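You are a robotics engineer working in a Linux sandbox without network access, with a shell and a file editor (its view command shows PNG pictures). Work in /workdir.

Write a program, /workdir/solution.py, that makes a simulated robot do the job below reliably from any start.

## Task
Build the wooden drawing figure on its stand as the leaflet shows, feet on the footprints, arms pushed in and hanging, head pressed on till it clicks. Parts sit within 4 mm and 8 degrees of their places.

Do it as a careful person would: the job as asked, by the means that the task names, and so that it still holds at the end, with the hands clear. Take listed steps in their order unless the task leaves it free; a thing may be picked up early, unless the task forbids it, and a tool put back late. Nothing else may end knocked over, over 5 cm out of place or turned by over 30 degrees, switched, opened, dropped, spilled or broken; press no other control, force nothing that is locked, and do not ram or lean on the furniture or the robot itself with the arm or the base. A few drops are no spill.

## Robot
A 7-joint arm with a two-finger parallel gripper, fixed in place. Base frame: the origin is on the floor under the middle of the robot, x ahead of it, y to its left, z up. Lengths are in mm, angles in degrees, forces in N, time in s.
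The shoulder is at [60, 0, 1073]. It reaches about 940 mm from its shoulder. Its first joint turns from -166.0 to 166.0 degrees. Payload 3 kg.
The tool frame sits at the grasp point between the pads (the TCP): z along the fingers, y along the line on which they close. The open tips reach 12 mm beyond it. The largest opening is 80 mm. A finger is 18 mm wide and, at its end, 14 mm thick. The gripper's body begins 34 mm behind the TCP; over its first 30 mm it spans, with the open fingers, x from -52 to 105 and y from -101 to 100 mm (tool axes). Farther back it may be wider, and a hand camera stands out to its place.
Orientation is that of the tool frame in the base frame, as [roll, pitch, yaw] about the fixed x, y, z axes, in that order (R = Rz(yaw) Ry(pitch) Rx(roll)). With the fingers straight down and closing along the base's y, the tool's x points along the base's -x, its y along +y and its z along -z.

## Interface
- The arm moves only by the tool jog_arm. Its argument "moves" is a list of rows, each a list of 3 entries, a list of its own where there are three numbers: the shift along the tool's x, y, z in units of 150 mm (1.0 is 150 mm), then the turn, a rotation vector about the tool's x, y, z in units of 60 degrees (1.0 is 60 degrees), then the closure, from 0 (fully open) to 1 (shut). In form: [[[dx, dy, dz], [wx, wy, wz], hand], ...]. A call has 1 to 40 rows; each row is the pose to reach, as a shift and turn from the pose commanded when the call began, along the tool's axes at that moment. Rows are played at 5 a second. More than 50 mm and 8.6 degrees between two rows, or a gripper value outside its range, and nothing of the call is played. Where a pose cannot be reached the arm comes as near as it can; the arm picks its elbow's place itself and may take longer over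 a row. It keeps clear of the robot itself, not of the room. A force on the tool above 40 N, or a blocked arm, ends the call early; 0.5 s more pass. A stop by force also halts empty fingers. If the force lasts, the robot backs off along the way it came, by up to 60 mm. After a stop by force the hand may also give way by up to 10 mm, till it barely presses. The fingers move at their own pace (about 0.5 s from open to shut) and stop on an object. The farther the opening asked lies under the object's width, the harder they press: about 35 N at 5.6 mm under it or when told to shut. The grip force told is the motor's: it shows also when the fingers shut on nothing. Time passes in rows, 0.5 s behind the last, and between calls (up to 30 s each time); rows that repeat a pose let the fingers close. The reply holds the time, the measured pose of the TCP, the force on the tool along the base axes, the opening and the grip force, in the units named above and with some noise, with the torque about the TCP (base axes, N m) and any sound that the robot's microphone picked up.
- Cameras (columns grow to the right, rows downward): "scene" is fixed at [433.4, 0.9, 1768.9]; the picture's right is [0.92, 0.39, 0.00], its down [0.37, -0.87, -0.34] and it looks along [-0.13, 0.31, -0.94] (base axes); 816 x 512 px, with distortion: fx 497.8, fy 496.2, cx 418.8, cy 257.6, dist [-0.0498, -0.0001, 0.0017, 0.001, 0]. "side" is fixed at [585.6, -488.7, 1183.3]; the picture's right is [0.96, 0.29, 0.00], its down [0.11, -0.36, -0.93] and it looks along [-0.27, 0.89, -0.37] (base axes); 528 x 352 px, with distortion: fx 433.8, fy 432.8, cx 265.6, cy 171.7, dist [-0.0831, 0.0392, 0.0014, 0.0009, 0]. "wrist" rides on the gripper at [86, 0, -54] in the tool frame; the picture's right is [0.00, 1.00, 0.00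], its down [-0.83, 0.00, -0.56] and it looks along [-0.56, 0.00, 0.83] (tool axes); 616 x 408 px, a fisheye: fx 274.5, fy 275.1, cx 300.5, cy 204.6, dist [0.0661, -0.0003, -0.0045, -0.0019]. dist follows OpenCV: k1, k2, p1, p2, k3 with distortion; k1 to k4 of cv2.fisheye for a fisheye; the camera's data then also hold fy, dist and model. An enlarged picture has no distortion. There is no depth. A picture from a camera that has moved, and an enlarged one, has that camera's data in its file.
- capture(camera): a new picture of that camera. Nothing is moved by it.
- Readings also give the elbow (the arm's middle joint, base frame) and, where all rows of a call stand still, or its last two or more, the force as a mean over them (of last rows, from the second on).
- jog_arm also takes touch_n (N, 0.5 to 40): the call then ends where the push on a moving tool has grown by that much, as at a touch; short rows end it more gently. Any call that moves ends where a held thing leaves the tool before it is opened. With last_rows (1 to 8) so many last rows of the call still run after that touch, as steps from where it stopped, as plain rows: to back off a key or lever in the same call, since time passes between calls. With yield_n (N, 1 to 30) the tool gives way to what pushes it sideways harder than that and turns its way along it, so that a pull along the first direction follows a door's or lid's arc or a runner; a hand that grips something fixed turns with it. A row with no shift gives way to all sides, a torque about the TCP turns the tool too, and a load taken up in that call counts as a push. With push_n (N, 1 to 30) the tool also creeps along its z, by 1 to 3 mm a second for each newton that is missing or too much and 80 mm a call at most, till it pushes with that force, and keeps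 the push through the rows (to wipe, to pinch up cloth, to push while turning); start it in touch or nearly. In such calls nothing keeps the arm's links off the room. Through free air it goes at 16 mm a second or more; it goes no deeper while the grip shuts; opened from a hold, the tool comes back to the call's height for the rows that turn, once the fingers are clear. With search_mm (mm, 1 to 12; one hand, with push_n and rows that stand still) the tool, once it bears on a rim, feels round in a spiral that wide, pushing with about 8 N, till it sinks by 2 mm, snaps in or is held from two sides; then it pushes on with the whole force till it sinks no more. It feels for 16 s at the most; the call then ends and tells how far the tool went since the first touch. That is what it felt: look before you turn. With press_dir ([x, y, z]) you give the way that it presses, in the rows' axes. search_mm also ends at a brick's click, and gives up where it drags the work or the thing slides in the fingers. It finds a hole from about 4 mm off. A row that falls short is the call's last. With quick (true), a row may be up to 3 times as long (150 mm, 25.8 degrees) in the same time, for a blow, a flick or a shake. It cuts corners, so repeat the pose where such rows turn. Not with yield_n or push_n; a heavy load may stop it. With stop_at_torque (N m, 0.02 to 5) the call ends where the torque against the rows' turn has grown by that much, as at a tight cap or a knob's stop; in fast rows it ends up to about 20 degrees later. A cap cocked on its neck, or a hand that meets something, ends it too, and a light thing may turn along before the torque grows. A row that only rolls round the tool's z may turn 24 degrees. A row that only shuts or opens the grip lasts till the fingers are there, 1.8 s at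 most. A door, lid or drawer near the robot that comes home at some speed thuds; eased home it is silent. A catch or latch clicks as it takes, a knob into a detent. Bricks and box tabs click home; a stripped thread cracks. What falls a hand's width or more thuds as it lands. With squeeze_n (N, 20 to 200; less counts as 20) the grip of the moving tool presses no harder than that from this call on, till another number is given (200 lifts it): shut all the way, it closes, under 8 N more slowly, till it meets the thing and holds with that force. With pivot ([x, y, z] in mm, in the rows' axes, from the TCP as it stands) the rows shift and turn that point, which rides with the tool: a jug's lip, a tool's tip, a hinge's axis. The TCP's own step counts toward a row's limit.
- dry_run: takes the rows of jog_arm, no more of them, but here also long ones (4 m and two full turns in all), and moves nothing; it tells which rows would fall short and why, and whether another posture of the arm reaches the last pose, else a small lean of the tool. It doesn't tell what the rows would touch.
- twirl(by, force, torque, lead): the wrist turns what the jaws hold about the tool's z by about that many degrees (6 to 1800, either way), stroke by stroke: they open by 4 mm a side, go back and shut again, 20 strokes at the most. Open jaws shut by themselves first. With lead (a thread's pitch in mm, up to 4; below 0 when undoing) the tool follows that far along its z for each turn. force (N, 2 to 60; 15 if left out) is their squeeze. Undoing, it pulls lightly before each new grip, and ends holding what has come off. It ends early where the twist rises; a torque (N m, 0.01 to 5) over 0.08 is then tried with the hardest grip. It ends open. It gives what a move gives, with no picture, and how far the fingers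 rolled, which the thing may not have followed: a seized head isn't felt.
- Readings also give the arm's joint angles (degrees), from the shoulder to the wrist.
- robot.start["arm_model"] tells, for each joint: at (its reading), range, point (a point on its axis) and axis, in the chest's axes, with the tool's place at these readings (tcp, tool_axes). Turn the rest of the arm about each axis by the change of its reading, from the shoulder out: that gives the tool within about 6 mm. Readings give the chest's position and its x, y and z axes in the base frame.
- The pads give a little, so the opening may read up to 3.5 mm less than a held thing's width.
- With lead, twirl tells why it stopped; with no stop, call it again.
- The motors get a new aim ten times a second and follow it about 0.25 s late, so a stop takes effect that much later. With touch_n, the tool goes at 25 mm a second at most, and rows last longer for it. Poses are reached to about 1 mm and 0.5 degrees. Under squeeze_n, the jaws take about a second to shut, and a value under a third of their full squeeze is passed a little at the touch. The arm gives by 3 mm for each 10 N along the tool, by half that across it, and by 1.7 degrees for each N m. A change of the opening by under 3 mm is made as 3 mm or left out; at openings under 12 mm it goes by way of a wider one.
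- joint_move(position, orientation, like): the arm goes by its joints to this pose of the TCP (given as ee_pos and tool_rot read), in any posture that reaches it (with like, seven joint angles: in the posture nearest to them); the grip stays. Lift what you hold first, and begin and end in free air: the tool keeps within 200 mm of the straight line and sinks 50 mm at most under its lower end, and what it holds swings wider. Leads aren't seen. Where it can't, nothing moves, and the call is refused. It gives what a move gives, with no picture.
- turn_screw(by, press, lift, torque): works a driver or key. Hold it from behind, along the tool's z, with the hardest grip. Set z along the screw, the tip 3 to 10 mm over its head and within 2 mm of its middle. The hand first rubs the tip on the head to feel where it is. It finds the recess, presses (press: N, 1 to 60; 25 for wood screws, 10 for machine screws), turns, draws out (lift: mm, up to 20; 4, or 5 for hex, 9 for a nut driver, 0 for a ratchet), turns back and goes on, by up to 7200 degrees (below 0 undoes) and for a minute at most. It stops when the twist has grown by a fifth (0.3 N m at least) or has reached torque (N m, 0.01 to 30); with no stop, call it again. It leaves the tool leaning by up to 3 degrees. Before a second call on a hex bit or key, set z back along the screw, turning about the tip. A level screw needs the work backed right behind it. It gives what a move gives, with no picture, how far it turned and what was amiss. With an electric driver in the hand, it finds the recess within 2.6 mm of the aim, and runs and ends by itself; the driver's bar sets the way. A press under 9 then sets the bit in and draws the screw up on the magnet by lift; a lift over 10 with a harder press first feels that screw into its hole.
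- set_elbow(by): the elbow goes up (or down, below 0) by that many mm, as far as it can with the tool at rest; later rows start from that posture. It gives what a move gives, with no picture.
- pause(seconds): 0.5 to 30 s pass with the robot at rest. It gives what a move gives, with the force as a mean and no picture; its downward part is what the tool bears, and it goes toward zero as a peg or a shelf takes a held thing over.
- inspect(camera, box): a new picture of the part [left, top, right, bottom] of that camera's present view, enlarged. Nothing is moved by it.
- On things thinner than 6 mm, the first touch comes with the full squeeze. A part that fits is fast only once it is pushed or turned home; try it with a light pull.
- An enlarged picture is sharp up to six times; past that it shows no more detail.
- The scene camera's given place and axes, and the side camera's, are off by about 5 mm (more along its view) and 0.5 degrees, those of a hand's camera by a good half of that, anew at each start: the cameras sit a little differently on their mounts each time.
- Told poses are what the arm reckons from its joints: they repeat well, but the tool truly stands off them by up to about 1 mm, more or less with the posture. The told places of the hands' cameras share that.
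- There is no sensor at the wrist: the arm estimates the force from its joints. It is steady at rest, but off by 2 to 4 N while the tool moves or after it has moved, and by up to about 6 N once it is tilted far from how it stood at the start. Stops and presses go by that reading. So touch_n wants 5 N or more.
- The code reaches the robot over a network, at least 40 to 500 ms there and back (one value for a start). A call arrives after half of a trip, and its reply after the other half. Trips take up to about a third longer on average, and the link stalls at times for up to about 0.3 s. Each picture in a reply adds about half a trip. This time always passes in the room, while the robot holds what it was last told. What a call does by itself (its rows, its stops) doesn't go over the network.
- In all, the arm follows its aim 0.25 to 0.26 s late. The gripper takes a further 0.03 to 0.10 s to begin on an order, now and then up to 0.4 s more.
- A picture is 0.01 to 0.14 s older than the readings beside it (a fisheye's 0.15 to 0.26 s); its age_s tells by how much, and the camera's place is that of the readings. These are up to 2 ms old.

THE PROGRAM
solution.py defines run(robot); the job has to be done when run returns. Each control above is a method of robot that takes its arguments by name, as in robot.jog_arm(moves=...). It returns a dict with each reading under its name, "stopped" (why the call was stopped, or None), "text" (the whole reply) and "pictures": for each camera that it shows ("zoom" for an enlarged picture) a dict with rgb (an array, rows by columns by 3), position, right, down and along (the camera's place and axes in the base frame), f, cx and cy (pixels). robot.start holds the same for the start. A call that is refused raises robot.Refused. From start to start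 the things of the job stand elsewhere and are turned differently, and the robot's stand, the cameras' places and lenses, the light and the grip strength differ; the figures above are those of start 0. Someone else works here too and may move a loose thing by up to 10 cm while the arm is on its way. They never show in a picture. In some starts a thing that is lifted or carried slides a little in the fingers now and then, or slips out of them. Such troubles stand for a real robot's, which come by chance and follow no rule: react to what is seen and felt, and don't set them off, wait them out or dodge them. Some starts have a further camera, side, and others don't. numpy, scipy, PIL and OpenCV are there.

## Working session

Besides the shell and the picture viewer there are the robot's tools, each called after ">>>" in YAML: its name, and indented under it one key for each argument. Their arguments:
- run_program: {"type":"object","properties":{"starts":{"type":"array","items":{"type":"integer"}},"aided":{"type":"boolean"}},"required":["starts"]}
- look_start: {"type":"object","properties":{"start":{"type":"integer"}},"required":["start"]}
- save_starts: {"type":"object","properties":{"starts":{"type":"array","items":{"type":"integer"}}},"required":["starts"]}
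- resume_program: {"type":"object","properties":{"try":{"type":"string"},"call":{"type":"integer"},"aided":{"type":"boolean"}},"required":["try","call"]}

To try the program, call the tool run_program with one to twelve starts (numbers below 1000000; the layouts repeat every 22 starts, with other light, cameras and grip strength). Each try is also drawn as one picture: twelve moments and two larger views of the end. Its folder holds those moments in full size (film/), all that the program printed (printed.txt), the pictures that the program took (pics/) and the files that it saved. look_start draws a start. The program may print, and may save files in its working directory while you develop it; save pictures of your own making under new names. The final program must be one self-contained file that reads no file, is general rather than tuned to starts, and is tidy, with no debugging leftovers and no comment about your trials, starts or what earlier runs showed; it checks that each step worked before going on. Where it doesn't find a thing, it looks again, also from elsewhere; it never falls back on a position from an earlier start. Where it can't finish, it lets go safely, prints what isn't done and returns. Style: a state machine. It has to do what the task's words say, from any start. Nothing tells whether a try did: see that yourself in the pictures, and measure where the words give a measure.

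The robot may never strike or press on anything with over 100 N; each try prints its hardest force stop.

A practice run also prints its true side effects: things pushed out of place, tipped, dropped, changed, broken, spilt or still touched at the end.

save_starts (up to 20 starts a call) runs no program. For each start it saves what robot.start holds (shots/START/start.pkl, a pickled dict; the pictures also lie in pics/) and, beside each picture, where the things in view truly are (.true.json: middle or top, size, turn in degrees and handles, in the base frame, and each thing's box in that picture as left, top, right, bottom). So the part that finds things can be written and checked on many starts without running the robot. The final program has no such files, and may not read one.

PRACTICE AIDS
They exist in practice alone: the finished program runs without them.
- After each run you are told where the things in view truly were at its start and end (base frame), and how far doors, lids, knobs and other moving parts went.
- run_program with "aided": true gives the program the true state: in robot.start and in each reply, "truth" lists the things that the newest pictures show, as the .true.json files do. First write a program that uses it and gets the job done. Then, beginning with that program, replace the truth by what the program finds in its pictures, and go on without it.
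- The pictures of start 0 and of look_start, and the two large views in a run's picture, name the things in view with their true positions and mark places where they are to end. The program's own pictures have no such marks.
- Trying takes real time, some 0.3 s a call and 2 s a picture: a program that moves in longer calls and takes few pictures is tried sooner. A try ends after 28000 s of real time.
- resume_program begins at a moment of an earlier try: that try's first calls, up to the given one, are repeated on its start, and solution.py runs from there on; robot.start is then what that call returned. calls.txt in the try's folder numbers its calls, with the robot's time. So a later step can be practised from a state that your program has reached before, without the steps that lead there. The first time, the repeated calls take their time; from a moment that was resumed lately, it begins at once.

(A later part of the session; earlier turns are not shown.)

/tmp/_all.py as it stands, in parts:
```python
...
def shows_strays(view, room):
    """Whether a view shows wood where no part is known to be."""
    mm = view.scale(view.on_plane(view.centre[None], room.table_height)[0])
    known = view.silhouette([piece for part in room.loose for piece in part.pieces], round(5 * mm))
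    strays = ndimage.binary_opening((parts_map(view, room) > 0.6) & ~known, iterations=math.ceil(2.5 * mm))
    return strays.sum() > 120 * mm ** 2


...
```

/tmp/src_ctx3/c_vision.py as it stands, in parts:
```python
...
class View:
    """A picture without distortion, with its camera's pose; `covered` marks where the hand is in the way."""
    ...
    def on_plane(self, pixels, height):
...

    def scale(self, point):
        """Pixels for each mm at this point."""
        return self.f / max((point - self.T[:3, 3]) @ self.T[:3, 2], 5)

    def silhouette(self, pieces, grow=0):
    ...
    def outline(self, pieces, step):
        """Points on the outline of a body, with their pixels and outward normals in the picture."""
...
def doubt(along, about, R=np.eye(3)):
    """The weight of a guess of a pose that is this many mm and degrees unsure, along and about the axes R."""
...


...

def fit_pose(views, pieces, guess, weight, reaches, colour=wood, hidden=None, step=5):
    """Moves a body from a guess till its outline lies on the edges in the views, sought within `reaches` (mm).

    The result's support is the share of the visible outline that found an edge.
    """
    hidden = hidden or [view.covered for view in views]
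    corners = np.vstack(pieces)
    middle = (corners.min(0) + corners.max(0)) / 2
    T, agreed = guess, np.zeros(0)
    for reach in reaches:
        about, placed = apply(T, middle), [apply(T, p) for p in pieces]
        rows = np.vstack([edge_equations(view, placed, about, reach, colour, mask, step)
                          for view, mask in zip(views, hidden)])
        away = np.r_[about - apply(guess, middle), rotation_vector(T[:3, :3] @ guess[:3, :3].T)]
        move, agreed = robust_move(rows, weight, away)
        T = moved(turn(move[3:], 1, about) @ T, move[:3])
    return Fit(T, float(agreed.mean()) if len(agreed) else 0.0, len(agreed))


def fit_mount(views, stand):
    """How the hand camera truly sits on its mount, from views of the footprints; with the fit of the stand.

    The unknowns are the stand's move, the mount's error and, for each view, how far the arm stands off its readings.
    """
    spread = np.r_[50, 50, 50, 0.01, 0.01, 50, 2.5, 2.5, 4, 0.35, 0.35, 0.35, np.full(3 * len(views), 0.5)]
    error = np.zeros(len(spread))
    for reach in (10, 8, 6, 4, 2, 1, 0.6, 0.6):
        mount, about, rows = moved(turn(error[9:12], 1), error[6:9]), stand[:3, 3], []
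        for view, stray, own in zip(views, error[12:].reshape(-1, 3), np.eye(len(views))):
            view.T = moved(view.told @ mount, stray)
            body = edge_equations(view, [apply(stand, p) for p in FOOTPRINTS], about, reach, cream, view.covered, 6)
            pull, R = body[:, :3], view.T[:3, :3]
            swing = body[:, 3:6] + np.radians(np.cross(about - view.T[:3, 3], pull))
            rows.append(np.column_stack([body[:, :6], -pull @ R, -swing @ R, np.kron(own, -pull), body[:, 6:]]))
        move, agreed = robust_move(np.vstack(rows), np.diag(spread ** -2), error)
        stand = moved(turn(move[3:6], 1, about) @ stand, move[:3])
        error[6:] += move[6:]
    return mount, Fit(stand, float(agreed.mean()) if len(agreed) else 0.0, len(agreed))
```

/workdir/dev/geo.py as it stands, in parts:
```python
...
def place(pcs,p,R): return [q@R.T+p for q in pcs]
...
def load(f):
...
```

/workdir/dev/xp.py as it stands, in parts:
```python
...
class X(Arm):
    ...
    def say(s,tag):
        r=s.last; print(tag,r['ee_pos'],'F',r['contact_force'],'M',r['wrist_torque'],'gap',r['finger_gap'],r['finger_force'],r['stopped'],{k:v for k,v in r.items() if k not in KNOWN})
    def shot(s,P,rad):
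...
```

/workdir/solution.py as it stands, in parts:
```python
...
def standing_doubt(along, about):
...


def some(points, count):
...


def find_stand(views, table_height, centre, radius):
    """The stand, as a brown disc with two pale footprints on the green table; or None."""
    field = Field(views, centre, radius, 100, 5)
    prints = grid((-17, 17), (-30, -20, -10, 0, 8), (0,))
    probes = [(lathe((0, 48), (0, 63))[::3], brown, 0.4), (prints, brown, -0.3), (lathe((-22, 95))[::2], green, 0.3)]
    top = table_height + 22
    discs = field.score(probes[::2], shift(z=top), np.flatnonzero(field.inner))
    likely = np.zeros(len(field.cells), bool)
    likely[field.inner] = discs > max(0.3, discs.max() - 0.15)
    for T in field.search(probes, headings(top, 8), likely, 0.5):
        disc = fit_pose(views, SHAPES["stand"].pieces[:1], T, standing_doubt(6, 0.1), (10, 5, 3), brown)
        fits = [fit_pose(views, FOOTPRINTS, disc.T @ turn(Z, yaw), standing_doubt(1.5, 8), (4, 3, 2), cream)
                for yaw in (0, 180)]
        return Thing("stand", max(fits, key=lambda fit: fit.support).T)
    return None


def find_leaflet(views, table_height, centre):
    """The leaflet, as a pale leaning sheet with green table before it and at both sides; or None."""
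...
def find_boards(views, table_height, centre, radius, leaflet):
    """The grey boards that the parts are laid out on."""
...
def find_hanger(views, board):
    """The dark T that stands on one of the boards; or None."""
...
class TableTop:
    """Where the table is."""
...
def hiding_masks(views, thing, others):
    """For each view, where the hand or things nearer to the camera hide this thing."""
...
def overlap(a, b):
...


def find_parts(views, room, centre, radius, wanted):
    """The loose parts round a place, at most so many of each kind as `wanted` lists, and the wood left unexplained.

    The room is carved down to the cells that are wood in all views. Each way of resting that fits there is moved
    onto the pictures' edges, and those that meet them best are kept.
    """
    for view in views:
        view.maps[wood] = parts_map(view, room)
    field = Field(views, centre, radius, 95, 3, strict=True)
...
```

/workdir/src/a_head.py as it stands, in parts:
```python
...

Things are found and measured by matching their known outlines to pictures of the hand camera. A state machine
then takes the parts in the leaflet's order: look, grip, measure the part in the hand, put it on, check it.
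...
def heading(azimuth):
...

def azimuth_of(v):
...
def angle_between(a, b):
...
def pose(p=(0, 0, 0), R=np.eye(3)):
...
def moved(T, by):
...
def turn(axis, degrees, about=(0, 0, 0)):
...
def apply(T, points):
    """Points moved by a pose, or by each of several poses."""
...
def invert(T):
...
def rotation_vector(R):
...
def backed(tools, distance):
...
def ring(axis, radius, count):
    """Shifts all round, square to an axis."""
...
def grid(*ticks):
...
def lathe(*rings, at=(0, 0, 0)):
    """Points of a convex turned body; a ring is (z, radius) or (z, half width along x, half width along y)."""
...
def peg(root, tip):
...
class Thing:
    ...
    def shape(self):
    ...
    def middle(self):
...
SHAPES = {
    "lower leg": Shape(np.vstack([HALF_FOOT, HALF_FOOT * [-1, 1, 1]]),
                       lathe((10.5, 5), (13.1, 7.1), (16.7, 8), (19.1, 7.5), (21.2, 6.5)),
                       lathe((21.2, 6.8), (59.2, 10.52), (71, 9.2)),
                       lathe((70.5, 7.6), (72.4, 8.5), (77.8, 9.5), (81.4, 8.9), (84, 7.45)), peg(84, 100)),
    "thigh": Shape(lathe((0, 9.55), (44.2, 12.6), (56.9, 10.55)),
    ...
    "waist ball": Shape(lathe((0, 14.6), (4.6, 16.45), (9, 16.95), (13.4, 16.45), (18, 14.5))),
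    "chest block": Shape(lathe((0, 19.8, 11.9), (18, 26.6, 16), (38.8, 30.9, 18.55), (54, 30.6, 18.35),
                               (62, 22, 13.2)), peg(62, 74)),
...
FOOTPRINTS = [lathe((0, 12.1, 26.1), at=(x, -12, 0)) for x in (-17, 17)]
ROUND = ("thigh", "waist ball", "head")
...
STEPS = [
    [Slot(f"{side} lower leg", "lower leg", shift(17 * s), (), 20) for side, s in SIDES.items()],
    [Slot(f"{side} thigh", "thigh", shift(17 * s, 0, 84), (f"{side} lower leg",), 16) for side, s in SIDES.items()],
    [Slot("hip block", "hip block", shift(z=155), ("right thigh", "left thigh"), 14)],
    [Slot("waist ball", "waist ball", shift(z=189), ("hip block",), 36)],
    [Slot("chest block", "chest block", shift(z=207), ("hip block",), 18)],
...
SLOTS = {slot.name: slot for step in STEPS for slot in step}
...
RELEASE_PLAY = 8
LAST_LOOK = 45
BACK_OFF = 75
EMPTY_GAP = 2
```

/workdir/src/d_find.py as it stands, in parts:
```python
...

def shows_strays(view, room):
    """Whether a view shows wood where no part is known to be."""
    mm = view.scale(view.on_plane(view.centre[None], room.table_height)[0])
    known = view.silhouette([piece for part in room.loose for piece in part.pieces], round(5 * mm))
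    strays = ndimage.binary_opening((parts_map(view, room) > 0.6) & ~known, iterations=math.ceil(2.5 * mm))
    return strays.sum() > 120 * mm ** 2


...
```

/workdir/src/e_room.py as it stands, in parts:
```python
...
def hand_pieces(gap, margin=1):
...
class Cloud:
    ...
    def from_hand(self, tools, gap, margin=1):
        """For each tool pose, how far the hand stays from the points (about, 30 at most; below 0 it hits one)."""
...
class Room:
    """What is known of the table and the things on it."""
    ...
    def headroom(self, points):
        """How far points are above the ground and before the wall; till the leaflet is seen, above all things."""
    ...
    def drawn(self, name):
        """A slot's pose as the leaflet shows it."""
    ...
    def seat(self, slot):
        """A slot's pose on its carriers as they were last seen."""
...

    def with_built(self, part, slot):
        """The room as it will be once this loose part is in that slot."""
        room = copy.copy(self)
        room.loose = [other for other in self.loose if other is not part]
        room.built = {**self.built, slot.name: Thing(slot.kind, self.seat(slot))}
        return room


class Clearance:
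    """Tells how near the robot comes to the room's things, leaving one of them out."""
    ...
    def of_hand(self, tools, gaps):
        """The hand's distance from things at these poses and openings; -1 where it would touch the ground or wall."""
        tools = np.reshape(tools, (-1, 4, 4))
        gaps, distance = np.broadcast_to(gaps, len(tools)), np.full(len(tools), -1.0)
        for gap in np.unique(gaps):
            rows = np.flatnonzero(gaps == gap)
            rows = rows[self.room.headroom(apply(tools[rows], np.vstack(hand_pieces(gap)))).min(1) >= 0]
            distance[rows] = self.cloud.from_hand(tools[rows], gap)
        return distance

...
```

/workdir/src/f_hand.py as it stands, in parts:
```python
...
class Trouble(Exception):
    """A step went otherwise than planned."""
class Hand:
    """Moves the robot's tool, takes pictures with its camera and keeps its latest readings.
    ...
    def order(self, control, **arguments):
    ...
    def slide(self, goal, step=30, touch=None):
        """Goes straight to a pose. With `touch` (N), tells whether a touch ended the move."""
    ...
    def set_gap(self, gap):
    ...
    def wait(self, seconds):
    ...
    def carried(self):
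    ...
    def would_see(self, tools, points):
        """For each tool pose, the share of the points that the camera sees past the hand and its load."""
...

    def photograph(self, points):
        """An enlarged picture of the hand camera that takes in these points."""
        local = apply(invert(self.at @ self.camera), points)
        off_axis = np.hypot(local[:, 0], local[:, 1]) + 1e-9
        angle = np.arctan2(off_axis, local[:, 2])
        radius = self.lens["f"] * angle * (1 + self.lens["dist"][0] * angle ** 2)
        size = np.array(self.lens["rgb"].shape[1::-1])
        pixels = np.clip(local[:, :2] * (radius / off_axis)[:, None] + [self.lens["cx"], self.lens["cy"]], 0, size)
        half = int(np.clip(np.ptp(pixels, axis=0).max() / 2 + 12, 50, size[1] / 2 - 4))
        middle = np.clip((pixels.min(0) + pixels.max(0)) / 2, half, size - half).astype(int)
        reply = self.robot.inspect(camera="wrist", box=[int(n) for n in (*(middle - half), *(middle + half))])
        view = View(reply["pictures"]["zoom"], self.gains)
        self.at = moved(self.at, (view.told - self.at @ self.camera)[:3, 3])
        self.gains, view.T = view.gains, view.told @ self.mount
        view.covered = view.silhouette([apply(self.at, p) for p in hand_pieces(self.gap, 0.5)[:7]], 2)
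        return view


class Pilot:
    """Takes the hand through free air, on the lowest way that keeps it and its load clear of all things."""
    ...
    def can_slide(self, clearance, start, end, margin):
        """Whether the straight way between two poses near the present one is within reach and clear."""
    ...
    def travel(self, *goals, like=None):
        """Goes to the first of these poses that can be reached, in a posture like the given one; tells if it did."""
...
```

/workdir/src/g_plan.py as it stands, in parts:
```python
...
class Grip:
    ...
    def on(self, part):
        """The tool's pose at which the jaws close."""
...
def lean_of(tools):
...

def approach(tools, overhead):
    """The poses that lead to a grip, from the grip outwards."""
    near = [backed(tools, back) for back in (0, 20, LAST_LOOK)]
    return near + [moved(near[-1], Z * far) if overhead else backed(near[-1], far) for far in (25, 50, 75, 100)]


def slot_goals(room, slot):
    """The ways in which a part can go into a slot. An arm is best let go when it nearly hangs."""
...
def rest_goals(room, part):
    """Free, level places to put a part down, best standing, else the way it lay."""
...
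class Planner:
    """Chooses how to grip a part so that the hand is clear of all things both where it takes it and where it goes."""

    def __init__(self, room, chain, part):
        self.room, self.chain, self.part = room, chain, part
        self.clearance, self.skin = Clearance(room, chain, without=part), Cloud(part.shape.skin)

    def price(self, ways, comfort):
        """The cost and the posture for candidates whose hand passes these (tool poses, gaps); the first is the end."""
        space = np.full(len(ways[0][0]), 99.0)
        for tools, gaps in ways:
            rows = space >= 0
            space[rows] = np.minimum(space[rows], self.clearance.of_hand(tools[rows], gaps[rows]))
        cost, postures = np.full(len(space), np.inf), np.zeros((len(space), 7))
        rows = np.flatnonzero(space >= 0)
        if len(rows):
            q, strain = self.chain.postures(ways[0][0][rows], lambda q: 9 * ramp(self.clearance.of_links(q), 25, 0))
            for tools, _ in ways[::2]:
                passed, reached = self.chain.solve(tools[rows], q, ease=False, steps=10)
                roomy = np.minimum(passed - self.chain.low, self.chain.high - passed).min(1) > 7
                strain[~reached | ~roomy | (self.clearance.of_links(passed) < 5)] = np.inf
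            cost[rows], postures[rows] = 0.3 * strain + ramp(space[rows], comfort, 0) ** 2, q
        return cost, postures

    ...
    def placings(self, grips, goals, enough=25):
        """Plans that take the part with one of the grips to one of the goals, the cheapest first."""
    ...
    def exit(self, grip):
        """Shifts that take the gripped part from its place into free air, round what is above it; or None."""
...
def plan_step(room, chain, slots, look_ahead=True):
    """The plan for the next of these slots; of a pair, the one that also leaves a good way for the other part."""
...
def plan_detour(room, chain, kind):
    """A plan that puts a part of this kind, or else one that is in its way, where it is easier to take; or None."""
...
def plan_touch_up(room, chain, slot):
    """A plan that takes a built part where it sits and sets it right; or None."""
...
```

```bash
cd /workdir && python - <<'EOF'
def sub(f,a,b,n=1):
    s=open(f).read(); assert s.count(a)>=1,(f,a); open(f,'w').write(s.replace(a,b,n))
sub('src/e_room.py','''        """The hand's distance from things at these poses and openings; -1 where it would touch the ground or wall."""
        tools = np.reshape(tools, (-1, 4, 4))
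        gaps, distance = np.broadcast_to(gaps, len(tools)), np.full(len(tools), -1.0)
        for gap in np.unique(gaps):
            rows = np.flatnonzero(gaps == gap)
            rows = rows[self.room.headroom(apply(tools[rows], np.vstack(hand_pieces(gap)))).min(1) >= 0]
            distance[rows] = self.cloud.from_hand(tools[rows], gap)
        return distance''','''        """The hand's distance from things at these poses and openings; below 0 also in the ground or the wall."""
        tools = np.reshape(tools, (-1, 4, 4))
        gaps, distance = np.broadcast_to(gaps, len(tools)), np.zeros(len(tools))
        for gap in np.unique(gaps):
            rows = np.flatnonzero(gaps == gap)
            depth = self.room.headroom(apply(tools[rows], np.vstack(hand_pieces(gap)))).min(1)
            distance[rows] = np.where(depth < 0, depth, np.inf)
            rows = rows[depth > -5]
            distance[rows] = np.minimum(distance[rows], self.cloud.from_hand(tools[rows], gap))
        return distance''')
sub('src/e_room.py','''    def with_built(self''','''    def misfit(self, slot):
        """How far a built part stands out of its seat, and how far it is turned about its peg where that matters."""
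        local = invert(self.seat(slot)) @ self.built[slot.name].T
        spin = rotation_vector(local[:3, :3]) @ slot.axis
        return local[:3, 3] @ slot.axis, 0.0 if slot.kind in ROUND else spin

    def open_slots(self):
        """The empty slots of the first step that is not done."""
        return next(filter(None, ([slot for slot in step if slot.name not in self.built] for step in STEPS)), [])

    def with_built(self''')
sub('src/c_vision.py','''def fit_pose(views, pieces, guess, weight, reaches, colour=wood, hidden=None, step=5):''','''def fit_pose(views, pieces, guess, weight, reaches, colour=wood, hidden=None, step=5, pivot=None):''')
sub('src/c_vision.py','''    The result's support is the share of the visible outline that found an edge.
''','''    The guess's weight holds for the body's middle or for `pivot`. The result's support is the share of the visible
    outline that found an edge.
''')
sub('src/c_vision.py','''    middle = (corners.min(0) + corners.max(0)) / 2
    T, agreed''','''    middle = (corners.min(0) + corners.max(0)) / 2 if pivot is None else pivot
    T, agreed''')
sub('src/g_plan.py','''    def __init__(self, room, chain, part):
        self.room, self.chain, self.part = room, chain, part''','''    def __init__(self, room, chain, part, slack=0.0):
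        self.room, self.chain, self.part, self.slack = room, chain, part, slack''')
sub('src/g_plan.py','''self.clearance.of_hand(tools[rows], gaps[rows]))
''','''self.clearance.of_hand(tools[rows], gaps[rows]) + self.slack)
''')
sub('src/f_hand.py','''    def photograph(self, points):
        """An enlarged picture of the hand camera that takes in these points."""''','''    def photograph(self, points, of_load=False):
        """An enlarged picture of the hand camera that takes in these points."""''')
sub('src/f_hand.py','''[:7]], 2)
        return view''','''[:7]], 2)
        if self.load and not of_load:
            view.covered |= view.silhouette(self.carried().pieces, round(1.5 * view.scale(self.at[:3, 3])))
        return view''')
EOF
cat > src/e_tell.py <<'EOF'


# ---------------------------------------------------------------------------------------------------- measuring

FINE = (4, 2, 1, 0.5, 0.5)
WIDE = (12, 7, 4, 2, 1, 0.5)


def best_fit(fit_from, guess, other_guesses):
    """The fit from a guess; if that is poor, the best of it and of the fits from other guesses."""
    fit = fit_from(guess, FINE)
    if fit.support > GOOD_SUPPORT:
        return fit
    fits = [fit] + [fit_from(T, WIDE) for T in [guess, *other_guesses]]
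    return max(fits, key=lambda fit: fit.support * min(1.0, fit.seen / (0.6 * fits[0].seen + 1)))


def masks_of(views, things):
    """For each view, where the hand or one of these things is."""
    pieces = [piece for thing in things for piece in thing.pieces]
    return [view.covered | view.silhouette(pieces, 3) for view in views]


def measure_loose(views, room, part):
    """The fit of a loose part near where it was last seen."""
    upright = part.T[2, 2] > 0.999
    weight = doubt((4, 4, 0.7 if len(views) > 1 else 0.05), (0.1, 0.1, 5) if upright else (0.5, 0.5, 5))
    hidden = hiding_masks(views, part, room.parts() + [room.hanger] * bool(room.hanger))
    return best_fit(lambda T, reaches: fit_pose(views, part.shape.pieces, T, weight, reaches, hidden=hidden),
                    part.T, [])


def measure_held(view, tool, part):
    """The fit of the part in the jaws, which may have slid or turned between the pads."""
    weight = doubt((1.5, 1, 1.5), (1, 3, 1), tool[:3, :3])
    slid = [moved(turn(tool[:3, 1], angle, tool[:3, 3]) @ part.T, -Z * drop)
            for angle in (0, 12, -12, 25, -25, 40, -40) for drop in (0, 9)]
    return best_fit(lambda T, reaches: fit_pose([view], part.shape.pieces, T, weight, reaches), part.T, slid[1:])


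def measure_built(views, room, slot, turning=True):
    """The fit of a built part, which may stand out of its seat or, if `turning`, be turned about its peg."""
    part = room.built[slot.name]
    free = slot.axis ** 2 * (turning and slot.kind not in ROUND)
    weight = doubt((3, 3, 3), 0.1 + 10 * free, part.T[:3, :3])
    hidden = masks_of(views, [other for other in room.parts() + [room.hanger] if other and other is not part])
    turned = [part.T @ turn(slot.axis, a) for a in (15, -15, 30, -30, 50, -50, 75, -75)] if free.any() else []
    return best_fit(lambda T, reaches: fit_pose(views, part.shape.pieces, T, weight, reaches, hidden=hidden,
                                                pivot=np.zeros(3)), part.T, turned)


def measure_footprints(views, room):
    """The fit of the stand, by what shows of its footprints."""
    hidden, weight = masks_of(views, room.parts()), doubt((3, 3, 0.7), (0.01, 0.01, 0.05))
    return best_fit(lambda T, reaches: fit_pose(views, FOOTPRINTS, T, weight, reaches, cream, hidden), room.stand.T, [])


def find_figure(views, room):
    """The pose of the stand, with what is built on it, after it may have been moved; or None."""
    stand = find_stand(views, room.table_height, room.stand.T[:3, 3], 150)
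    if not stand or not room.built:
        return stand and stand.T
    pieces = [apply(invert(room.stand.T), piece) for part in room.built.values() for piece in part.pieces]
    upright = pose(stand.T[:3, 3], room.stand.T[:3, :3])
    fit = best_fit(lambda T, reaches: fit_pose(views, pieces, T, standing_doubt(3, 10), reaches), upright,
                   [upright @ turn(Z, yaw) for yaw in range(20, 360, 20)])
    return fit.T if fit.support > LEAST_SUPPORT else stand.T
EOF
cat >> src/a_head.py <<'EOF'
START_HEIGHT = 1150
GOOD_SUPPORT = 0.6
LEAST_SUPPORT = 0.35
MOST_SETBACKS = 10
EOF
cat > src/h_job.py <<'EOF'


# ---------------------------------------------------------------------------------------------------- the job

class Job:
    """The state machine. A state does one step, checks it and returns the next state; trouble leads to `recover`."""

    def __init__(self, robot):
        self.robot, self.hand, self.room = robot, Hand(robot), Room()
        self.pilot, self.chain = Pilot(self.hand, self.room), self.hand.chain
        self.plan = None
        self.zones, self.way_back = [], []
        self.at_figure = False
        self.counts = Counter()

    def run(self):
        state = self.find_stand
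        while state:
            try:
                state = state()
            except Trouble as trouble:
                print(f"{state.__name__}: {trouble}")
                state = self.after_trouble()

    def count(self, event):
        """Counts an event at this stage of the figure, and tells how often it came before."""
        self.counts[event, len(self.room.built)] += 1
        return self.counts[event, len(self.room.built)] - 1

    def so_far(self, event):
        return self.counts[event, len(self.room.built)]

    def facing(self, point):
        """The azimuth from which to look at a point: from the robot, and from a little elsewhere after setbacks."""
        return azimuth_of(-point) + (0, 12, -12)[self.so_far("setback") % 3]

    def look_again(self, point):
        """Notes that the place round a point, or the board there, is to be surveyed."""
        near = [board.T[:3, 3] for board in self.room.boards if np.linalg.norm(board.T[:2, 3] - point[:2]) < 110]
        centre = near[0] if near else np.r_[point[:2], self.room.table_height + 9]
        if all(np.linalg.norm(centre - zone) > 100 for zone in self.zones):
            self.zones.append(centre)

    def tool_at_goal(self, out=0.0):
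        """The tool pose that has the held part so many mm short of its goal."""
        return moved(self.plan.goal.T @ invert(self.hand.load.T), self.plan.goal.out * out)

    # ------------------------------------------------------------------------------------------------ finding

    def find_stand(self):
        hand, room = self.hand, self.room
        hand.slide(moved(hand.at, Z * max(0, START_HEIGHT - hand.at[2, 3])))
        azimuth = (None, 20, 70, -30, 120, -80)[self.count("look round") % 6]
        views = []
        if azimuth is not None:
            spot = 480 * heading(azimuth) + Z * room.table_height
            views = self.pilot.views(spot + lathe((0, 420)), (azimuth + 180, 72, 500))
        for view in views + [View(self.robot.capture(camera="scene")["pictures"]["scene"], np.ones(3))]:
            room.stand = find_stand([view], room.table_height, view.on_plane(view.centre[None], room.table_height)[0], 600)
            if room.stand:
                return self.map_table
        raise Trouble("the stand is not in sight")

    def map_table(self):
        """Finds the leaflet, the boards and the table's edge, and how the hand camera sits on its mount."""
        room, centre = self.room, self.room.stand.T[:3, 3]
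        facing, wide = self.facing(centre), []
        for aside in (-250, 0, 250):
            wide += self.pilot.views(centre + heading(facing + 90) * aside + lathe((0, 420)), (facing - aside / 10, 72, 500))
        stand = wide and find_stand(wide, room.table_height, centre, 150)
        leaflet = stand and find_leaflet(wide, room.table_height, centre)
        if not leaflet:
            raise Trouble("the stand and the leaflet are not both in sight")
        room.stand, room.leaflet, centre = stand, leaflet, stand.T[:3, 3]
        sights = ((0, 85, 300), (110, 65, 230), (50, 60, 200), (0, 45, 200), (-100, 60, 210), (-50, 80, 240))
        close = self.pilot.views(centre + lathe((0, 75)), *[(facing + a, e, d) for a, e, d in sights])
        mount, fit = fit_mount(close + wide, stand.T)
        if fit.support < 0.8 or len(close) < 4:
            raise Trouble("the footprints do not show clearly")
        self.hand.mount, room.stand.T, room.table_height = mount, fit.T, fit.T[2, 3] + stand.shape.low[2]
        room.leaflet = find_leaflet(wide, room.table_height, centre) or leaflet
        room.boards = find_boards(wide, room.table_height, centre, 520, room.leaflet)
        room.table = TableTop(wide, room.table_height, centre, room.boards + [room.stand])
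        for board in sorted(room.boards, key=lambda board: -board.T[:3, 3] @ room.leaflet.T[:3, 0]):
            self.look_again(board.T[:3, 3])
        return self.choose

    def survey(self):
        """Finds the things round the next place on the list, from five sides."""
        room, centre = self.room, self.zones.pop(0)
        sights = [(self.facing(centre) + a, e, 450) for a, e in ((-75, 58), (-20, 52), (0, 85), (30, 55), (85, 60))]
        views = self.pilot.views(centre + lathe((-15, 215), (45, 215)), *sights)
        if len(views) < 3:
            raise Trouble("a place on the table cannot be seen from enough sides")
        for board in find_boards(views, room.table_height, centre, 110, room.leaflet):
            room.boards = [board] + [b for b in room.boards if np.linalg.norm(b.middle - board.middle) > 200]
            room.hanger = find_hanger(views, board) or room.hanger
        wanted = [slot.kind for slot in SLOTS.values() if slot.name not in room.built]
        found, strays = find_parts(views, room, centre, 290, wanted)
        for part in room.loose:
            if (np.linalg.norm(part.middle - centre) > 200 and all(overlap(part, other) < 0.1 for other in found)
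                    and sum(other.kind == part.kind for other in found) < wanted.count(part.kind)):
                found.append(part)
        room.loose = found
        room.clutter = np.vstack([room.clutter[np.linalg.norm(room.clutter - centre, axis=1) > 290],
                                  strays[np.linalg.norm(strays - centre, axis=1) < 220]])
        return self.choose

    def search(self):
        """Picks the next place to look for a missing part: the boards, the stand, then the rest of the table."""
        room = self.room
        spots = apply(room.leaflet.T, grid((-175, 175, -600, 600), (-120, -330), (9,)))
        spots = spots[(room.table.depth(spots) > -60) & (np.linalg.norm(spots[:, :2], axis=1) < 900)]
        places = [thing.T[:3, 3] for thing in [room.stand] + room.boards] + list(spots)
        searches = self.count("search")
        if searches >= 2 * len(places):
            return self.finish
        self.look_again(places[searches % len(places)])
        return self.survey

    def find_figure(self):
        """Finds the stand again, with all that is built on it."""
        room, centre = self.room, self.room.stand.T[:3, 3]
        sights = [(self.facing(centre) + a, e, 520) for a, e in ((-50, 60), (0, 75), (50, 60))]
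        views = self.pilot.views(centre + lathe((0, 190), (150, 150)), *sights)
        T = find_figure(views, room) if views else None
        if T is None:
            raise Trouble("the stand is not in sight")
        change = T @ invert(room.stand.T)
        for thing in [room.stand, *room.built.values()]:
            thing.T = change @ thing.T
        self.at_figure = False
        return self.replan if self.hand.load else self.check

    # ------------------------------------------------------------------------------------------------ taking

    def choose(self):
        """Plans the next move: a touch-up of a built part, else the next part in the leaflet's order."""
        room, slots = self.room, self.room.open_slots()
        if self.zones:
            return self.survey
        for slot in (SLOTS[name] for name in room.built):
            out, spin = room.misfit(slot)
            if (out > 2.2 or abs(spin) > 3.5) and self.count(f"touch up the {slot.name}") < 3:
                self.plan = plan_touch_up(room, self.chain, slot)
                if self.plan:
                    return self.approach
        if not slots:
            return self.finish
        parts = [part for part in room.loose if part.kind == slots[0].kind]
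        if not parts:
            return self.search
        self.plan = plan_step(room, self.chain, slots)
        if not self.plan and self.count("detour") < 4:
            self.plan = plan_detour(room, self.chain, slots[0].kind)
        if not self.plan:
            self.look_again(parts[0].middle)
            raise Trouble(f"the {slots[0].kind} cannot be gripped where it is")
        return self.approach

    def locate(self, part, views):
        slot = self.plan.goal.slot
        loose = part in self.room.loose
        fit = measure_loose(views, self.room, part) if loose else measure_built(views, self.room, slot, False)
        if fit.support < (0.5 if loose else LEAST_SUPPORT):
            self.look_again(part.middle)
            raise Trouble(f"the {part.kind} is not where it was")
        if not loose:
            self.plan.goal.T = moved(self.plan.goal.T, (fit.T - part.T)[:3, 3])
        part.T = fit.T

    def approach(self):
        """Comes up to the part with open jaws, and measures it on the way."""
        hand, room, part, grip = self.hand, self.room, self.plan.part, self.plan.grip
        hand.set_gap(grip.opening)
        if not self.pilot.travel(approach(grip.on(part), grip.overhead)[-1], like=grip.q):
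            raise Trouble(f"there is no clear way to the {part.kind}")
        views = [hand.photograph(part.middle + lathe((0, 130)))]
        if part in room.loose:
            self.locate(part, views)
            if shows_strays(views[0], room) and not self.count("strays"):
                self.look_again(part.middle)
                raise Trouble("something has been moved")
        self.way_back = [hand.at]
        hand.slide(backed(grip.on(part), LAST_LOOK))
        self.locate(part, views + [hand.photograph(part.corners)])
        return self.take

    def take(self):
        """Grips the part, and lifts it out unless it is only to be touched up."""
        hand, room, part, grip = self.hand, self.room, self.plan.part, self.plan.grip
        tool = grip.on(part)
        tool = moved(tool, Z * max(0, -0.7 - room.headroom(apply(tool, np.vstack(hand_pieces(grip.opening)))).min()))
        if Clearance(room, self.chain, part).of_hand(approach(tool, False)[:3], grip.opening).min() < -2.5:
            raise Trouble(f"there is less room round the {part.kind} than it seemed")
        self.way_back.append(backed(tool, LAST_LOOK))
        hand.slide(backed(tool, LAST_LOOK))
        if hand.slide(backed(tool, 10), 5, touch=10) or hand.slide(tool, 2.5, touch=10):
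            if np.linalg.norm((hand.at - tool)[:3, 3]) > 2.5:
                self.look_again(part.middle)
                raise Trouble(f"the fingers met something on the way to the {part.kind}")
            hand.slide(backed(hand.at, 1))
        hold = invert(hand.at) @ turn(Z, grip.twist, tool[:3, 3]) @ part.T
        hand.set_gap(0)
        if not max(grip.width - 5, EMPTY_GAP) < hand.gap < max(grip.width + 3, grip.opening - 16):
            self.look_again(part.middle)
            raise Trouble(f"the jaws did not close on the {part.kind}")
        hand.load = Thing(part.kind, hold)
        if part not in room.loose:
            return self.set_right
        room.loose.remove(part)
        self.way_back = [moved(tool, by) for by in self.plan.exit[::-1]]
        self.go_back()
        return self.carry

    # ------------------------------------------------------------------------------------------------ joining

    def carry(self):
        if not self.pilot.travel(self.tool_at_goal(self.plan.goal.standoff), like=self.plan.q):
            raise Trouble("there is no clear way to the part's place")
        return self.check_hold

    def measure_hold(self):
        hand = self.hand
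        view = hand.photograph(hand.carried().corners, of_load=True)
        fit = measure_held(view, hand.at, hand.carried())
        if fit.support < LEAST_SUPPORT:
            raise Trouble(f"the {hand.load.kind} cannot be made out in the jaws")
        hand.load.T = invert(hand.at) @ fit.T

    def plans_as_held(self, goals, slack):
        grip = replace(self.plan.grip, T=invert(self.hand.load.T))
        return Planner(self.room, self.chain, self.plan.part, slack).placings([grip], goals)

    def check_hold(self):
        """Measures the part in the jaws, and whether the hand still has room at its goal."""
        self.measure_hold()
        if not self.plans_as_held([self.plan.goal], 2):
            return self.replan
        self.hand.slide(self.tool_at_goal(self.plan.goal.standoff))
        return self.align if self.plan.goal.slot else self.set_down

    def replan(self):
        """Finds a goal for the part as it is held; after several tries, a place to put it down for a new grip."""
        room, plans = self.room, []
        if self.count("replan") % 4 < 3 and self.so_far("setback") <= MOST_SETBACKS:
            slots = [slot for slot in room.open_slots() if slot.kind == self.hand.load.kind]
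            plans = self.plans_as_held([goal for slot in slots for goal in slot_goals(room, slot)], 1)
        plans = plans or self.plans_as_held(rest_goals(room, self.plan.part), 1)
        if not plans or self.so_far("replan") > 3 * MOST_SETBACKS:
            return self.finish
        self.plan = plans[0]
        return self.carry

    def sights(self, target, height, count):
        """Poses round the way in, so far short of the goal, from which the camera sees most of the target."""
        hub, clearance = self.tool_at_goal(height), Clearance(self.room, self.chain)
        asides = [0 * Z] + [aside for far in (30, 45) for aside in ring(self.plan.goal.out, far, 12)]
        spots = np.array([moved(hub, aside) for aside in asides])
        merit, chosen = self.hand.would_see(spots, target), []
        for i in np.argsort(np.linalg.norm(asides, axis=1) / 300 - merit):
            apart = all(np.linalg.norm((spots[i] - other)[:3, 3]) > 45 for other in chosen)
            if merit[i] > 0.2 and len(chosen) < count and apart and self.pilot.can_slide(clearance, hub, spots[i], 3):
                chosen.append(spots[i])
        return hub, chosen

    def measure_seat(self, views):
        """Measures what the held part goes onto, and moves the goal along."""
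        room, goal = self.room, self.plan.goal
        for name in goal.slot.carriers or [None]:
            fit = measure_built(views, room, SLOTS[name], False) if name else measure_footprints(views, room)
            if fit.support < LEAST_SUPPORT:
                raise Trouble(f"the {name or 'stand'} is not where it was")
            (room.built[name] if name else room.stand).T = fit.T
        goal.T = room.seat(goal.slot) @ turn(goal.slot.axis, goal.spin)

    def align(self):
        """Looks past the held part at its seat, from afar and then from near by."""
        hand, room, goal = self.hand, self.room, self.plan.goal
        target = np.vstack([room.built[name].skin for name in goal.slot.carriers] or
                           [apply(room.stand.T, points) for points in FOOTPRINTS])
        near = some(target[np.linalg.norm(target - goal.T[:3, 3], axis=1) < 60], 150)
        self.at_figure, self.way_back, views = True, [hand.at], []
        for height, count in ((goal.standoff, 1), (goal.slot.travel + 12, 2)):
            hub, spots = self.sights(near, height, count)
            hand.slide(hub)
            self.way_back[1:] = [hub]
            for spot in spots:
                hand.slide(spot)
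                views.append(hand.photograph(target))
                if spot is spots[-1] and count > 1:
                    self.measure_hold()
                hand.slide(hub)
            if views:
                self.measure_seat(views)
        if not views:
            raise Trouble("the part's seat cannot be seen")
        return self.push_in if goal.slot.kind == "arm" else self.set_on

    def tries_at_peg(self):
        """Brings the part just short of its peg or hole, first at the measured place and after a miss all round it;
        gives the tool's seated pose for each try."""
        goal = self.plan.goal
        for hop in [0 * Z] + ring(goal.out, 2, 6) * bool(self.so_far("miss")):
            seated = moved(self.tool_at_goal(), hop)
            for out in (8, 2.5):
                self.hand.slide(moved(seated, goal.out * (goal.slot.travel + out)), 10)
            yield seated
            self.hand.slide(moved(self.hand.at, goal.out * 9), 10)
        self.count("miss")
        raise Trouble(f"the {goal.slot.name} missed its peg")

    def press(self, seated, force):
        """Goes down till this force is felt, and tells how far above its seat the part is then."""
        touched = self.hand.slide(moved(seated, -Z * (4 + 0.3 * force)), 2, touch=force)
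        if not touched:
            raise Trouble("the part met nothing")
        return (self.hand.at - seated)[2, 3]

    def set_on(self):
        """Lowers the part onto its peg; the head is pressed till it clicks."""
        slot = self.plan.goal.slot
        for seated in self.tries_at_peg():
            height = self.press(seated, 7)
            if height < slot.travel - 3:
                break
        if slot.kind == "head" or height > 2:
            height = self.press(seated, 28 if slot.kind == "head" else 14)
        if height > 3:
            raise Trouble(f"the {slot.name} does not go home")
        return self.release

    def push_in(self):
        """Pushes an arm's peg into the chest. The figure gives way too lightly to be felt, so it is watched."""
        hand, room, goal = self.hand, self.room, self.plan.goal
        chest = room.built["chest block"]
        for seated in self.tries_at_peg():
            hand.slide(moved(seated, goal.out * (goal.slot.travel - 5.5)), 2, touch=8)
            fit = measure_built([hand.photograph(chest.corners)], room, SLOTS["chest block"], False)
            if (chest.T - fit.T)[:3, 3] @ goal.out < 2.5:
                break
        hand.slide(moved(seated, goal.out * -2.5), 2, touch=8)
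        hand.slide(seated, 2)
        return self.release

    def set_right(self):
        """Turns a built part to its place and pushes it home."""
        hand, goal = self.hand, self.plan.goal
        seated = self.tool_at_goal()
        hand.slide(moved(seated, goal.out * max(0, (hand.carried().T - goal.T)[:3, 3] @ goal.out)), 3, touch=12)
        if goal.slot.kind == "arm":
            hand.slide(moved(seated, goal.out * -2), 2, touch=8)
            hand.slide(seated, 2)
        else:
            self.press(seated, 28 if goal.slot.kind == "head" else 7)
        return self.release

    def set_down(self):
        self.way_back = [self.hand.at]
        self.hand.slide(self.tool_at_goal(8), 10, touch=10)
        self.hand.slide(self.tool_at_goal(-4), 1.5, touch=6)
        return self.release

    def release(self):
        hand, room, goal = self.hand, self.room, self.plan.goal
        if goal.slot:
            room.built[goal.slot.name] = Thing(goal.slot.kind, goal.T @ turn(goal.slot.axis, -goal.spin))
        else:
            room.loose.append(hand.carried())
            self.look_again(goal.T[:3, 3])
        self.way_back = [backed(hand.at, BACK_OFF)]
        hand.set_gap(max(self.plan.grip.width, hand.gap) + RELEASE_PLAY)
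        hand.wait(1)
        self.go_back()
        if self.so_far("setback") > MOST_SETBACKS:
            return self.finish
        return self.check if goal.slot else self.choose

    def check(self):
        """Measures the built parts from two or three corners. One that is missed at two looks counts as loose."""
        room, centre = self.room, self.room.stand.T[:3, 3]
        self.at_figure = True
        if room.built:
            points = np.vstack([part.corners for part in room.built.values()])
            corners = azimuth_of(room.stand.T[:3, 0]) + np.arange(45, 360, 90)
            corners = sorted(corners, key=lambda a: angle_between(heading(a), heading(self.facing(centre))))
            has_arm = any(part.kind == "arm" for part in room.built.values())
            distance, elevation = 200 + 0.45 * np.ptp(points[:, 2]), 35 + 8 * (self.so_far("setback") % 2)
            views = self.pilot.views(points, *[(a, elevation, distance) for a in corners[:2 + has_arm]])
            if len(views) < 2:
                raise Trouble("the figure cannot be seen from enough sides")
            fits = {name: measure_built(views, room, SLOTS[name]) for name in room.built}
            missing = [name for name, fit in fits.items() if fit.support < LEAST_SUPPORT and fit.seen > 20]
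            if missing and self.count("missing") % 2 == 0:
                raise Trouble(f"the {missing[0]} is not to be seen in its place")
            for name, fit in fits.items():
                room.built[name].T = fit.T
                if name in missing or any(carrier not in room.built for carrier in SLOTS[name].carriers):
                    del room.built[name]
                    self.look_again(centre)
        self.at_figure = False
        return self.choose

    # ------------------------------------------------------------------------------------------------ trouble

    def after_trouble(self):
        setbacks = self.count("setback")
        if setbacks < MOST_SETBACKS or self.hand.load and setbacks < MOST_SETBACKS + 3:
            return self.recover
        return self.finish if setbacks < MOST_SETBACKS + 5 else None

    def go_back(self):
        """Takes the hand back into free air."""
        while self.way_back:
            self.hand.slide(self.way_back.pop(), 15)

    def recover(self):
        """Gets the hand clear, then goes on from what it holds and from a new look at the place."""
        hand, room = self.hand, self.room
        if not room.table:
            return self.find_stand
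        if hand.load:
            hand.wait(1)
        if hand.load and self.plan.part in room.built.values():
            return self.release
        if hand.closure == 1 and not hand.load:
            self.look_again(hand.at[:3, 3])
            if hand.gap > EMPTY_GAP:
                hand.set_gap(max(self.plan.grip.opening, hand.gap + 5))
            slot = self.plan.goal.slot
            if self.at_figure and slot and slot.name not in room.built:
                room.built[slot.name] = Thing(slot.kind, room.seat(slot))
        self.go_back()
        if not hand.load:
            hand.set_gap(80 if hand.closure == 1 else hand.gap)
        if self.at_figure:
            return self.find_figure
        return self.replan if hand.load else self.choose

    def finish(self):
        """Lets go of what is still held, gets clear, and tells what is not done."""
        hand, room = self.hand, self.room
        self.go_back()
        if hand.load:
            ground = room.ground(hand.at[None, :3, 3])[0]
            hand.slide(moved(hand.at, Z * (ground - hand.carried().corners[:, 2].min() - 4)), 10, touch=6)
            self.way_back = [backed(hand.at, BACK_OFF)]
            hand.set_gap(hand.gap + RELEASE_PLAY)
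            self.go_back()
        self.pilot.travel(moved(hand.at, Z * 60))
        return None

    def report(self):
        faults = []
        for name, slot in SLOTS.items():
            if name not in self.room.built:
                faults.append(f"the {name} is not on the figure")
            elif np.any(np.abs(self.room.misfit(slot)) > (4, 8)):
                faults.append(f"the {name} does not sit right")
        print("Not done: " + "; ".join(faults) + "." if faults else "The figure is built.")


def run(robot):
    job = Job(robot)
    job.run()
    job.report()
EOF
cat > dev/wrap.py <<'EOF'


# ======================================================================== development only
import time as _time, pickle as _pickle, traceback as _tb, json as _json
np.set_printoptions(precision=1, suppress=True, linewidth=200)
_S = dict(n=0, calls=0, truth=None, clock=0, t0=_time.time(), job=None, fits=[])
class _Robot:
    def __init__(s, r): s._r = r; s.start = r.start; s.Refused = r.Refused
    def __getattr__(s, name):
        f = getattr(s._r, name)
        def call(**a):
            rep = f(**a); _S['calls'] += 1; _S['clock'] = rep.get('clock', _S['clock'])
            if 'truth' in rep: _S['truth'] = rep['truth']
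            if rep.get('heard'): print('      heard', rep['heard'], 'call', _S['calls'])
            if rep.get('stopped') and 'touch_n' not in a: print('      stopped', rep['stopped'], rep.get('contact_force'))
            _S['rep'] = rep
            return rep
        return call
def _patch(cls, name, after):
    f = getattr(cls, name) if isinstance(cls, type) else cls[name]
    def g(*a, **k):
        r = f(*a, **k); after(r, *a, **k); return r
    g.__name__ = name
    setattr(cls, name, g) if isinstance(cls, type) else cls.__setitem__(name, g)
def _tag(v, *a, **k): v.call = _S['calls']; v.at = a[0].at.copy(); v.gap = a[0].gap
_patch(Hand, 'photograph', _tag)
def _save(tag, views, pieces, fit):
    ims = []
    for v in views:
        im = np.clip(v.rgb[..., ::-1], 0, 255).astype(np.uint8).copy(); im[v.covered] //= 2
        for u in v.outline([apply(fit.T, p) for p in pieces], 9)[1]:
            cv2.circle(im, (int(u[0] * 16), int(u[1] * 16)), 20, (255, 0, 255), -1, cv2.LINE_AA, 4)
        ims.append(cv2.resize(im, (520, 520), interpolation=cv2.INTER_AREA))
    cv2.imwrite('f%04d_%s.jpg' % (_S['calls'], tag.replace(' ', '_')), np.hstack(ims), [cv2.IMWRITE_JPEG_QUALITY, 80])
def _d(T0, T1, R=np.eye(3), at=np.zeros(3)):
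    return '%s %s' % ((apply(T1, at) - apply(T0, at)) @ R, rotation_vector(T1[:3, :3] @ T0[:3, :3].T) @ R)
def _ml(fit, views, room, part):
    print('    loose %-11s n%d sup %.2f/%d d %s' % (part.kind, len(views), fit.support, fit.seen, _d(part.T, fit.T, at=part.shape.middle)))
    _save('loose ' + part.kind, views, part.shape.pieces, fit)
def _mh(fit, view, tool, part):
    print('    held  %-11s sup %.2f/%d d %s gap %.1f' % (part.kind, fit.support, fit.seen, _d(part.T, fit.T, tool[:3, :3], apply(invert(part.T), tool[:3, 3])), view.gap))
    _save('held ' + part.kind, [view], part.shape.pieces, fit)
def _mb(fit, views, room, slot, turning=True):
    D = room.drawn(slot.name)
    print('    built %-15s n%d sup %.2f/%d vs drawn %s' % (slot.name, len(views), fit.support, fit.seen, _d(D, fit.T, room.stand.T[:3, :3])))
    if not turning or slot.name == list(room.built)[-1] or fit.support < 0.5: _save('built ' + slot.name, views, SHAPES[slot.kind].pieces, fit)
def _mf(fit, views, room):
    print('    prints n%d sup %.2f/%d d %s' % (len(views), fit.support, fit.seen, _d(room.stand.T, fit.T))); _save('prints', views, FOOTPRINTS, fit)
for _n, _f in (('measure_loose', _ml), ('measure_held', _mh), ('measure_built', _mb), ('measure_footprints', _mf)): _patch(globals(), _n, _f)
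_patch(globals(), 'fit_mount', lambda r, *a: print('    mount', r[0][:3, 3], rotation_vector(r[0][:3, :3]).round(2).tolist(), 'sup %.2f' % r[1].support, 'stand', r[1].T[:3, 3], round(azimuth_of(r[1].T[:3, 0]), 1)))
_patch(globals(), 'find_parts', lambda r, *a: print('    parts', [(p.kind, p.middle.round().astype(int).tolist(), round(angle_between(p.T[:3, 2], Z))) for p in r[0]], 'strays', len(r[1])))
_patch(globals(), 'shows_strays', lambda r, *a: r and print('    strays seen'))
_patch(Job, 'press', lambda r, s, seated, force: print('    press %d -> h %.1f F %s gap %.1f' % (force, r, _S['rep']['contact_force'], s.hand.gap)))
_patch(Job, 'sights', lambda r, s, target, h, c: print('    sights h %.0f' % h, [((p - r[0])[:3, 3].round().astype(int).tolist(), round(float(s.hand.would_see([p], target)[0]), 2)) for p in r[1]]))
def _describe(plan, room):
    G = plan.grip.on(plan.part); P = plan.goal.T @ plan.grip.T; S = room.stand.T
    return '%s tilt %.0f cost %.2f | z %.1f open %.0f/%.0f tw %d%s | pick lean %.0f | place lean %.0f from %.0f cam %s spin %d | exit %s' % (plan.goal.slot.name if plan.goal.slot else 'REST ' + plan.part.kind, angle_between(plan.part.T[:3, 2], Z), plan.cost, plan.grip.T[2, 3], plan.grip.width, plan.grip.opening, plan.grip.twist, ' over' * plan.grip.overhead, lean_of(G), lean_of(P), azimuth_of(-P[:3, 2] @ S[:3, :3]), 'up' if P[2, 0] > 0.05 else 'down' if P[2, 0] < -.05 else '-', plan.goal.spin, np.round(plan.exit[-1]) if len(plan.exit) else '')
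def _dump(job, state):
    h = job.hand
    d = dict(room=job.room, plan=job.plan, zones=job.zones, way_back=job.way_back, at_figure=job.at_figure, counts=job.counts, state=state,
             hand={k: getattr(h, k) for k in ('closure', 'load', 'camera', 'mount', 'gains', 'at', 'q', 'gap')}, chain=vars(h.chain), lens={k: (v if k != 'rgb' else np.zeros(v.shape, bool)[:, :, :0]) for k, v in h.lens.items()})
    def plain(o, memo={}):
        if isinstance(o, (Thing, Room, Plan, Grip, Goal, TableTop)):
            if id(o) not in seen: seen[id(o)] = r = {'__cls': type(o).__name__}; r.update({k: plain(v) for k, v in vars(o).items()})
            return seen[id(o)]
        if isinstance(o, Slot): return {'__slot': o.name}
        if isinstance(o, dict): return {k: plain(v) for k, v in o.items()}
        if isinstance(o, list): return [plain(v) for v in o]
        if isinstance(o, np.ndarray) and o.size > 20000 and o.dtype == float: return o.astype(np.float16)
        return o
    seen = {}
    import lzma
    open('s%04d_%s.xz' % (_S['calls'], state), 'wb').write(lzma.compress(_pickle.dumps(plain(d)), preset=0))
def _unplain(o, seen):
    if isinstance(o, dict):
        if '__slot' in o: return SLOTS[o['__slot']]
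        if '__cls' in o:
            if id(o) not in seen:
                seen[id(o)] = r = object.__new__(globals()[o['__cls']]); vars(r).update({k: _unplain(v, seen) for k, v in o.items() if k != '__cls'})
            return seen[id(o)]
        return {k: _unplain(v, seen) for k, v in o.items()}
    if isinstance(o, list): return [_unplain(v, seen) for v in o]
    if isinstance(o, np.ndarray) and o.dtype == np.float16: return o.astype(float)
    return o
def _undump(blob):
    import lzma
    return _unplain(_pickle.loads(lzma.decompress(blob)), {})
_RESUME = None
def run(robot):
    robot = _Robot(robot); first = 'find_stand'
    if _RESUME:
        import base64
        d = _undump(base64.b64decode(_RESUME[1])); _S['calls'] = _RESUME[0]
        job = object.__new__(Job); h = object.__new__(Hand); h.robot = robot; h.chain = object.__new__(Chain); vars(h.chain).update(d['chain']); h.lens = d['lens']; vars(h).update(d['hand']); h.stopped = None; h.heard = ''
        job.robot, job.hand, job.chain, job.room = robot, h, h.chain, d['room']; job.pilot = Pilot(h, job.room); job.counts = Counter(d['counts'])
        for k in ('plan', 'zones', 'way_back', 'at_figure'): setattr(job, k, d[k])
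        first = d['state']
    else: job = Job(robot)
    state = getattr(job, first); troubles = []; plan = None
    while state:
        name = state.__name__
        if job.plan is not plan and job.plan: plan = job.plan; print('  PLAN', _describe(plan, job.room))
        print('[%d|%.0fs|%.0f] %s' % (_S['calls'], _S['clock'], _time.time() - _S['t0'], name))
        if name in ('choose', 'approach', 'check', 'check_hold', 'align', 'recover', 'survey', 'set_on', 'push_in'): _dump(job, name)
        if _STOP and _STOP(job, name): break
        try: state = state()
        except Trouble as trouble:
            print('  TROUBLE %s: %s' % (name, trouble)); troubles.append('%d %s: %s' % (_S['calls'], name, str(trouble)[:60])); state = job.after_trouble()
        except Exception:
            print(_tb.format_exc()[-900:]); break
    print('TROUBLES', troubles); print('MISFIT', {n: np.round(job.room.misfit(SLOTS[n]), 1).tolist() for n in job.room.built}); job.report()
_STOP = None
EOF
cat > dev/build.sh <<'EOF'
#!/bin/bash
# build.sh final | dev [extra python] | resume RUNDIR CALL STATE [extra python]
cd /workdir
cat src/[a-y]_*.py > solution.py
[ "$1" = final ] && exit
cat dev/wrap.py >> solution.py
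if [ "$1" = resume ]; then
  f=$(ls runs/$2*/s$(printf %04d $3)_$4.xz runs/$2*/*/s$(printf %04d $3)_$4.xz 2>/dev/null | head -1)
  echo "_RESUME = ($3, '$(base64 -w0 $f)')" >> solution.py; echo "$5" >> solution.py
else echo "$2" >> solution.py; fi
python -c "import ast;ast.parse(open('solution.py').read())"
EOF
chmod +x dev/build.sh; ls src; dev/build.sh dev "_STOP = lambda job, name: len(job.room.built) >= 2 and name == 'choose'"; python -c "exec(open('solution.py').read())"; python -m pyflakes solution.py 2>&1 | head
```

```text
a_head.py
b_chain.py
c_vision.py
d_find.py
e_room.py
e_tell.py
f_hand.py
g_plan.py
h_job.py
python3.13: No module named pyflakes
```

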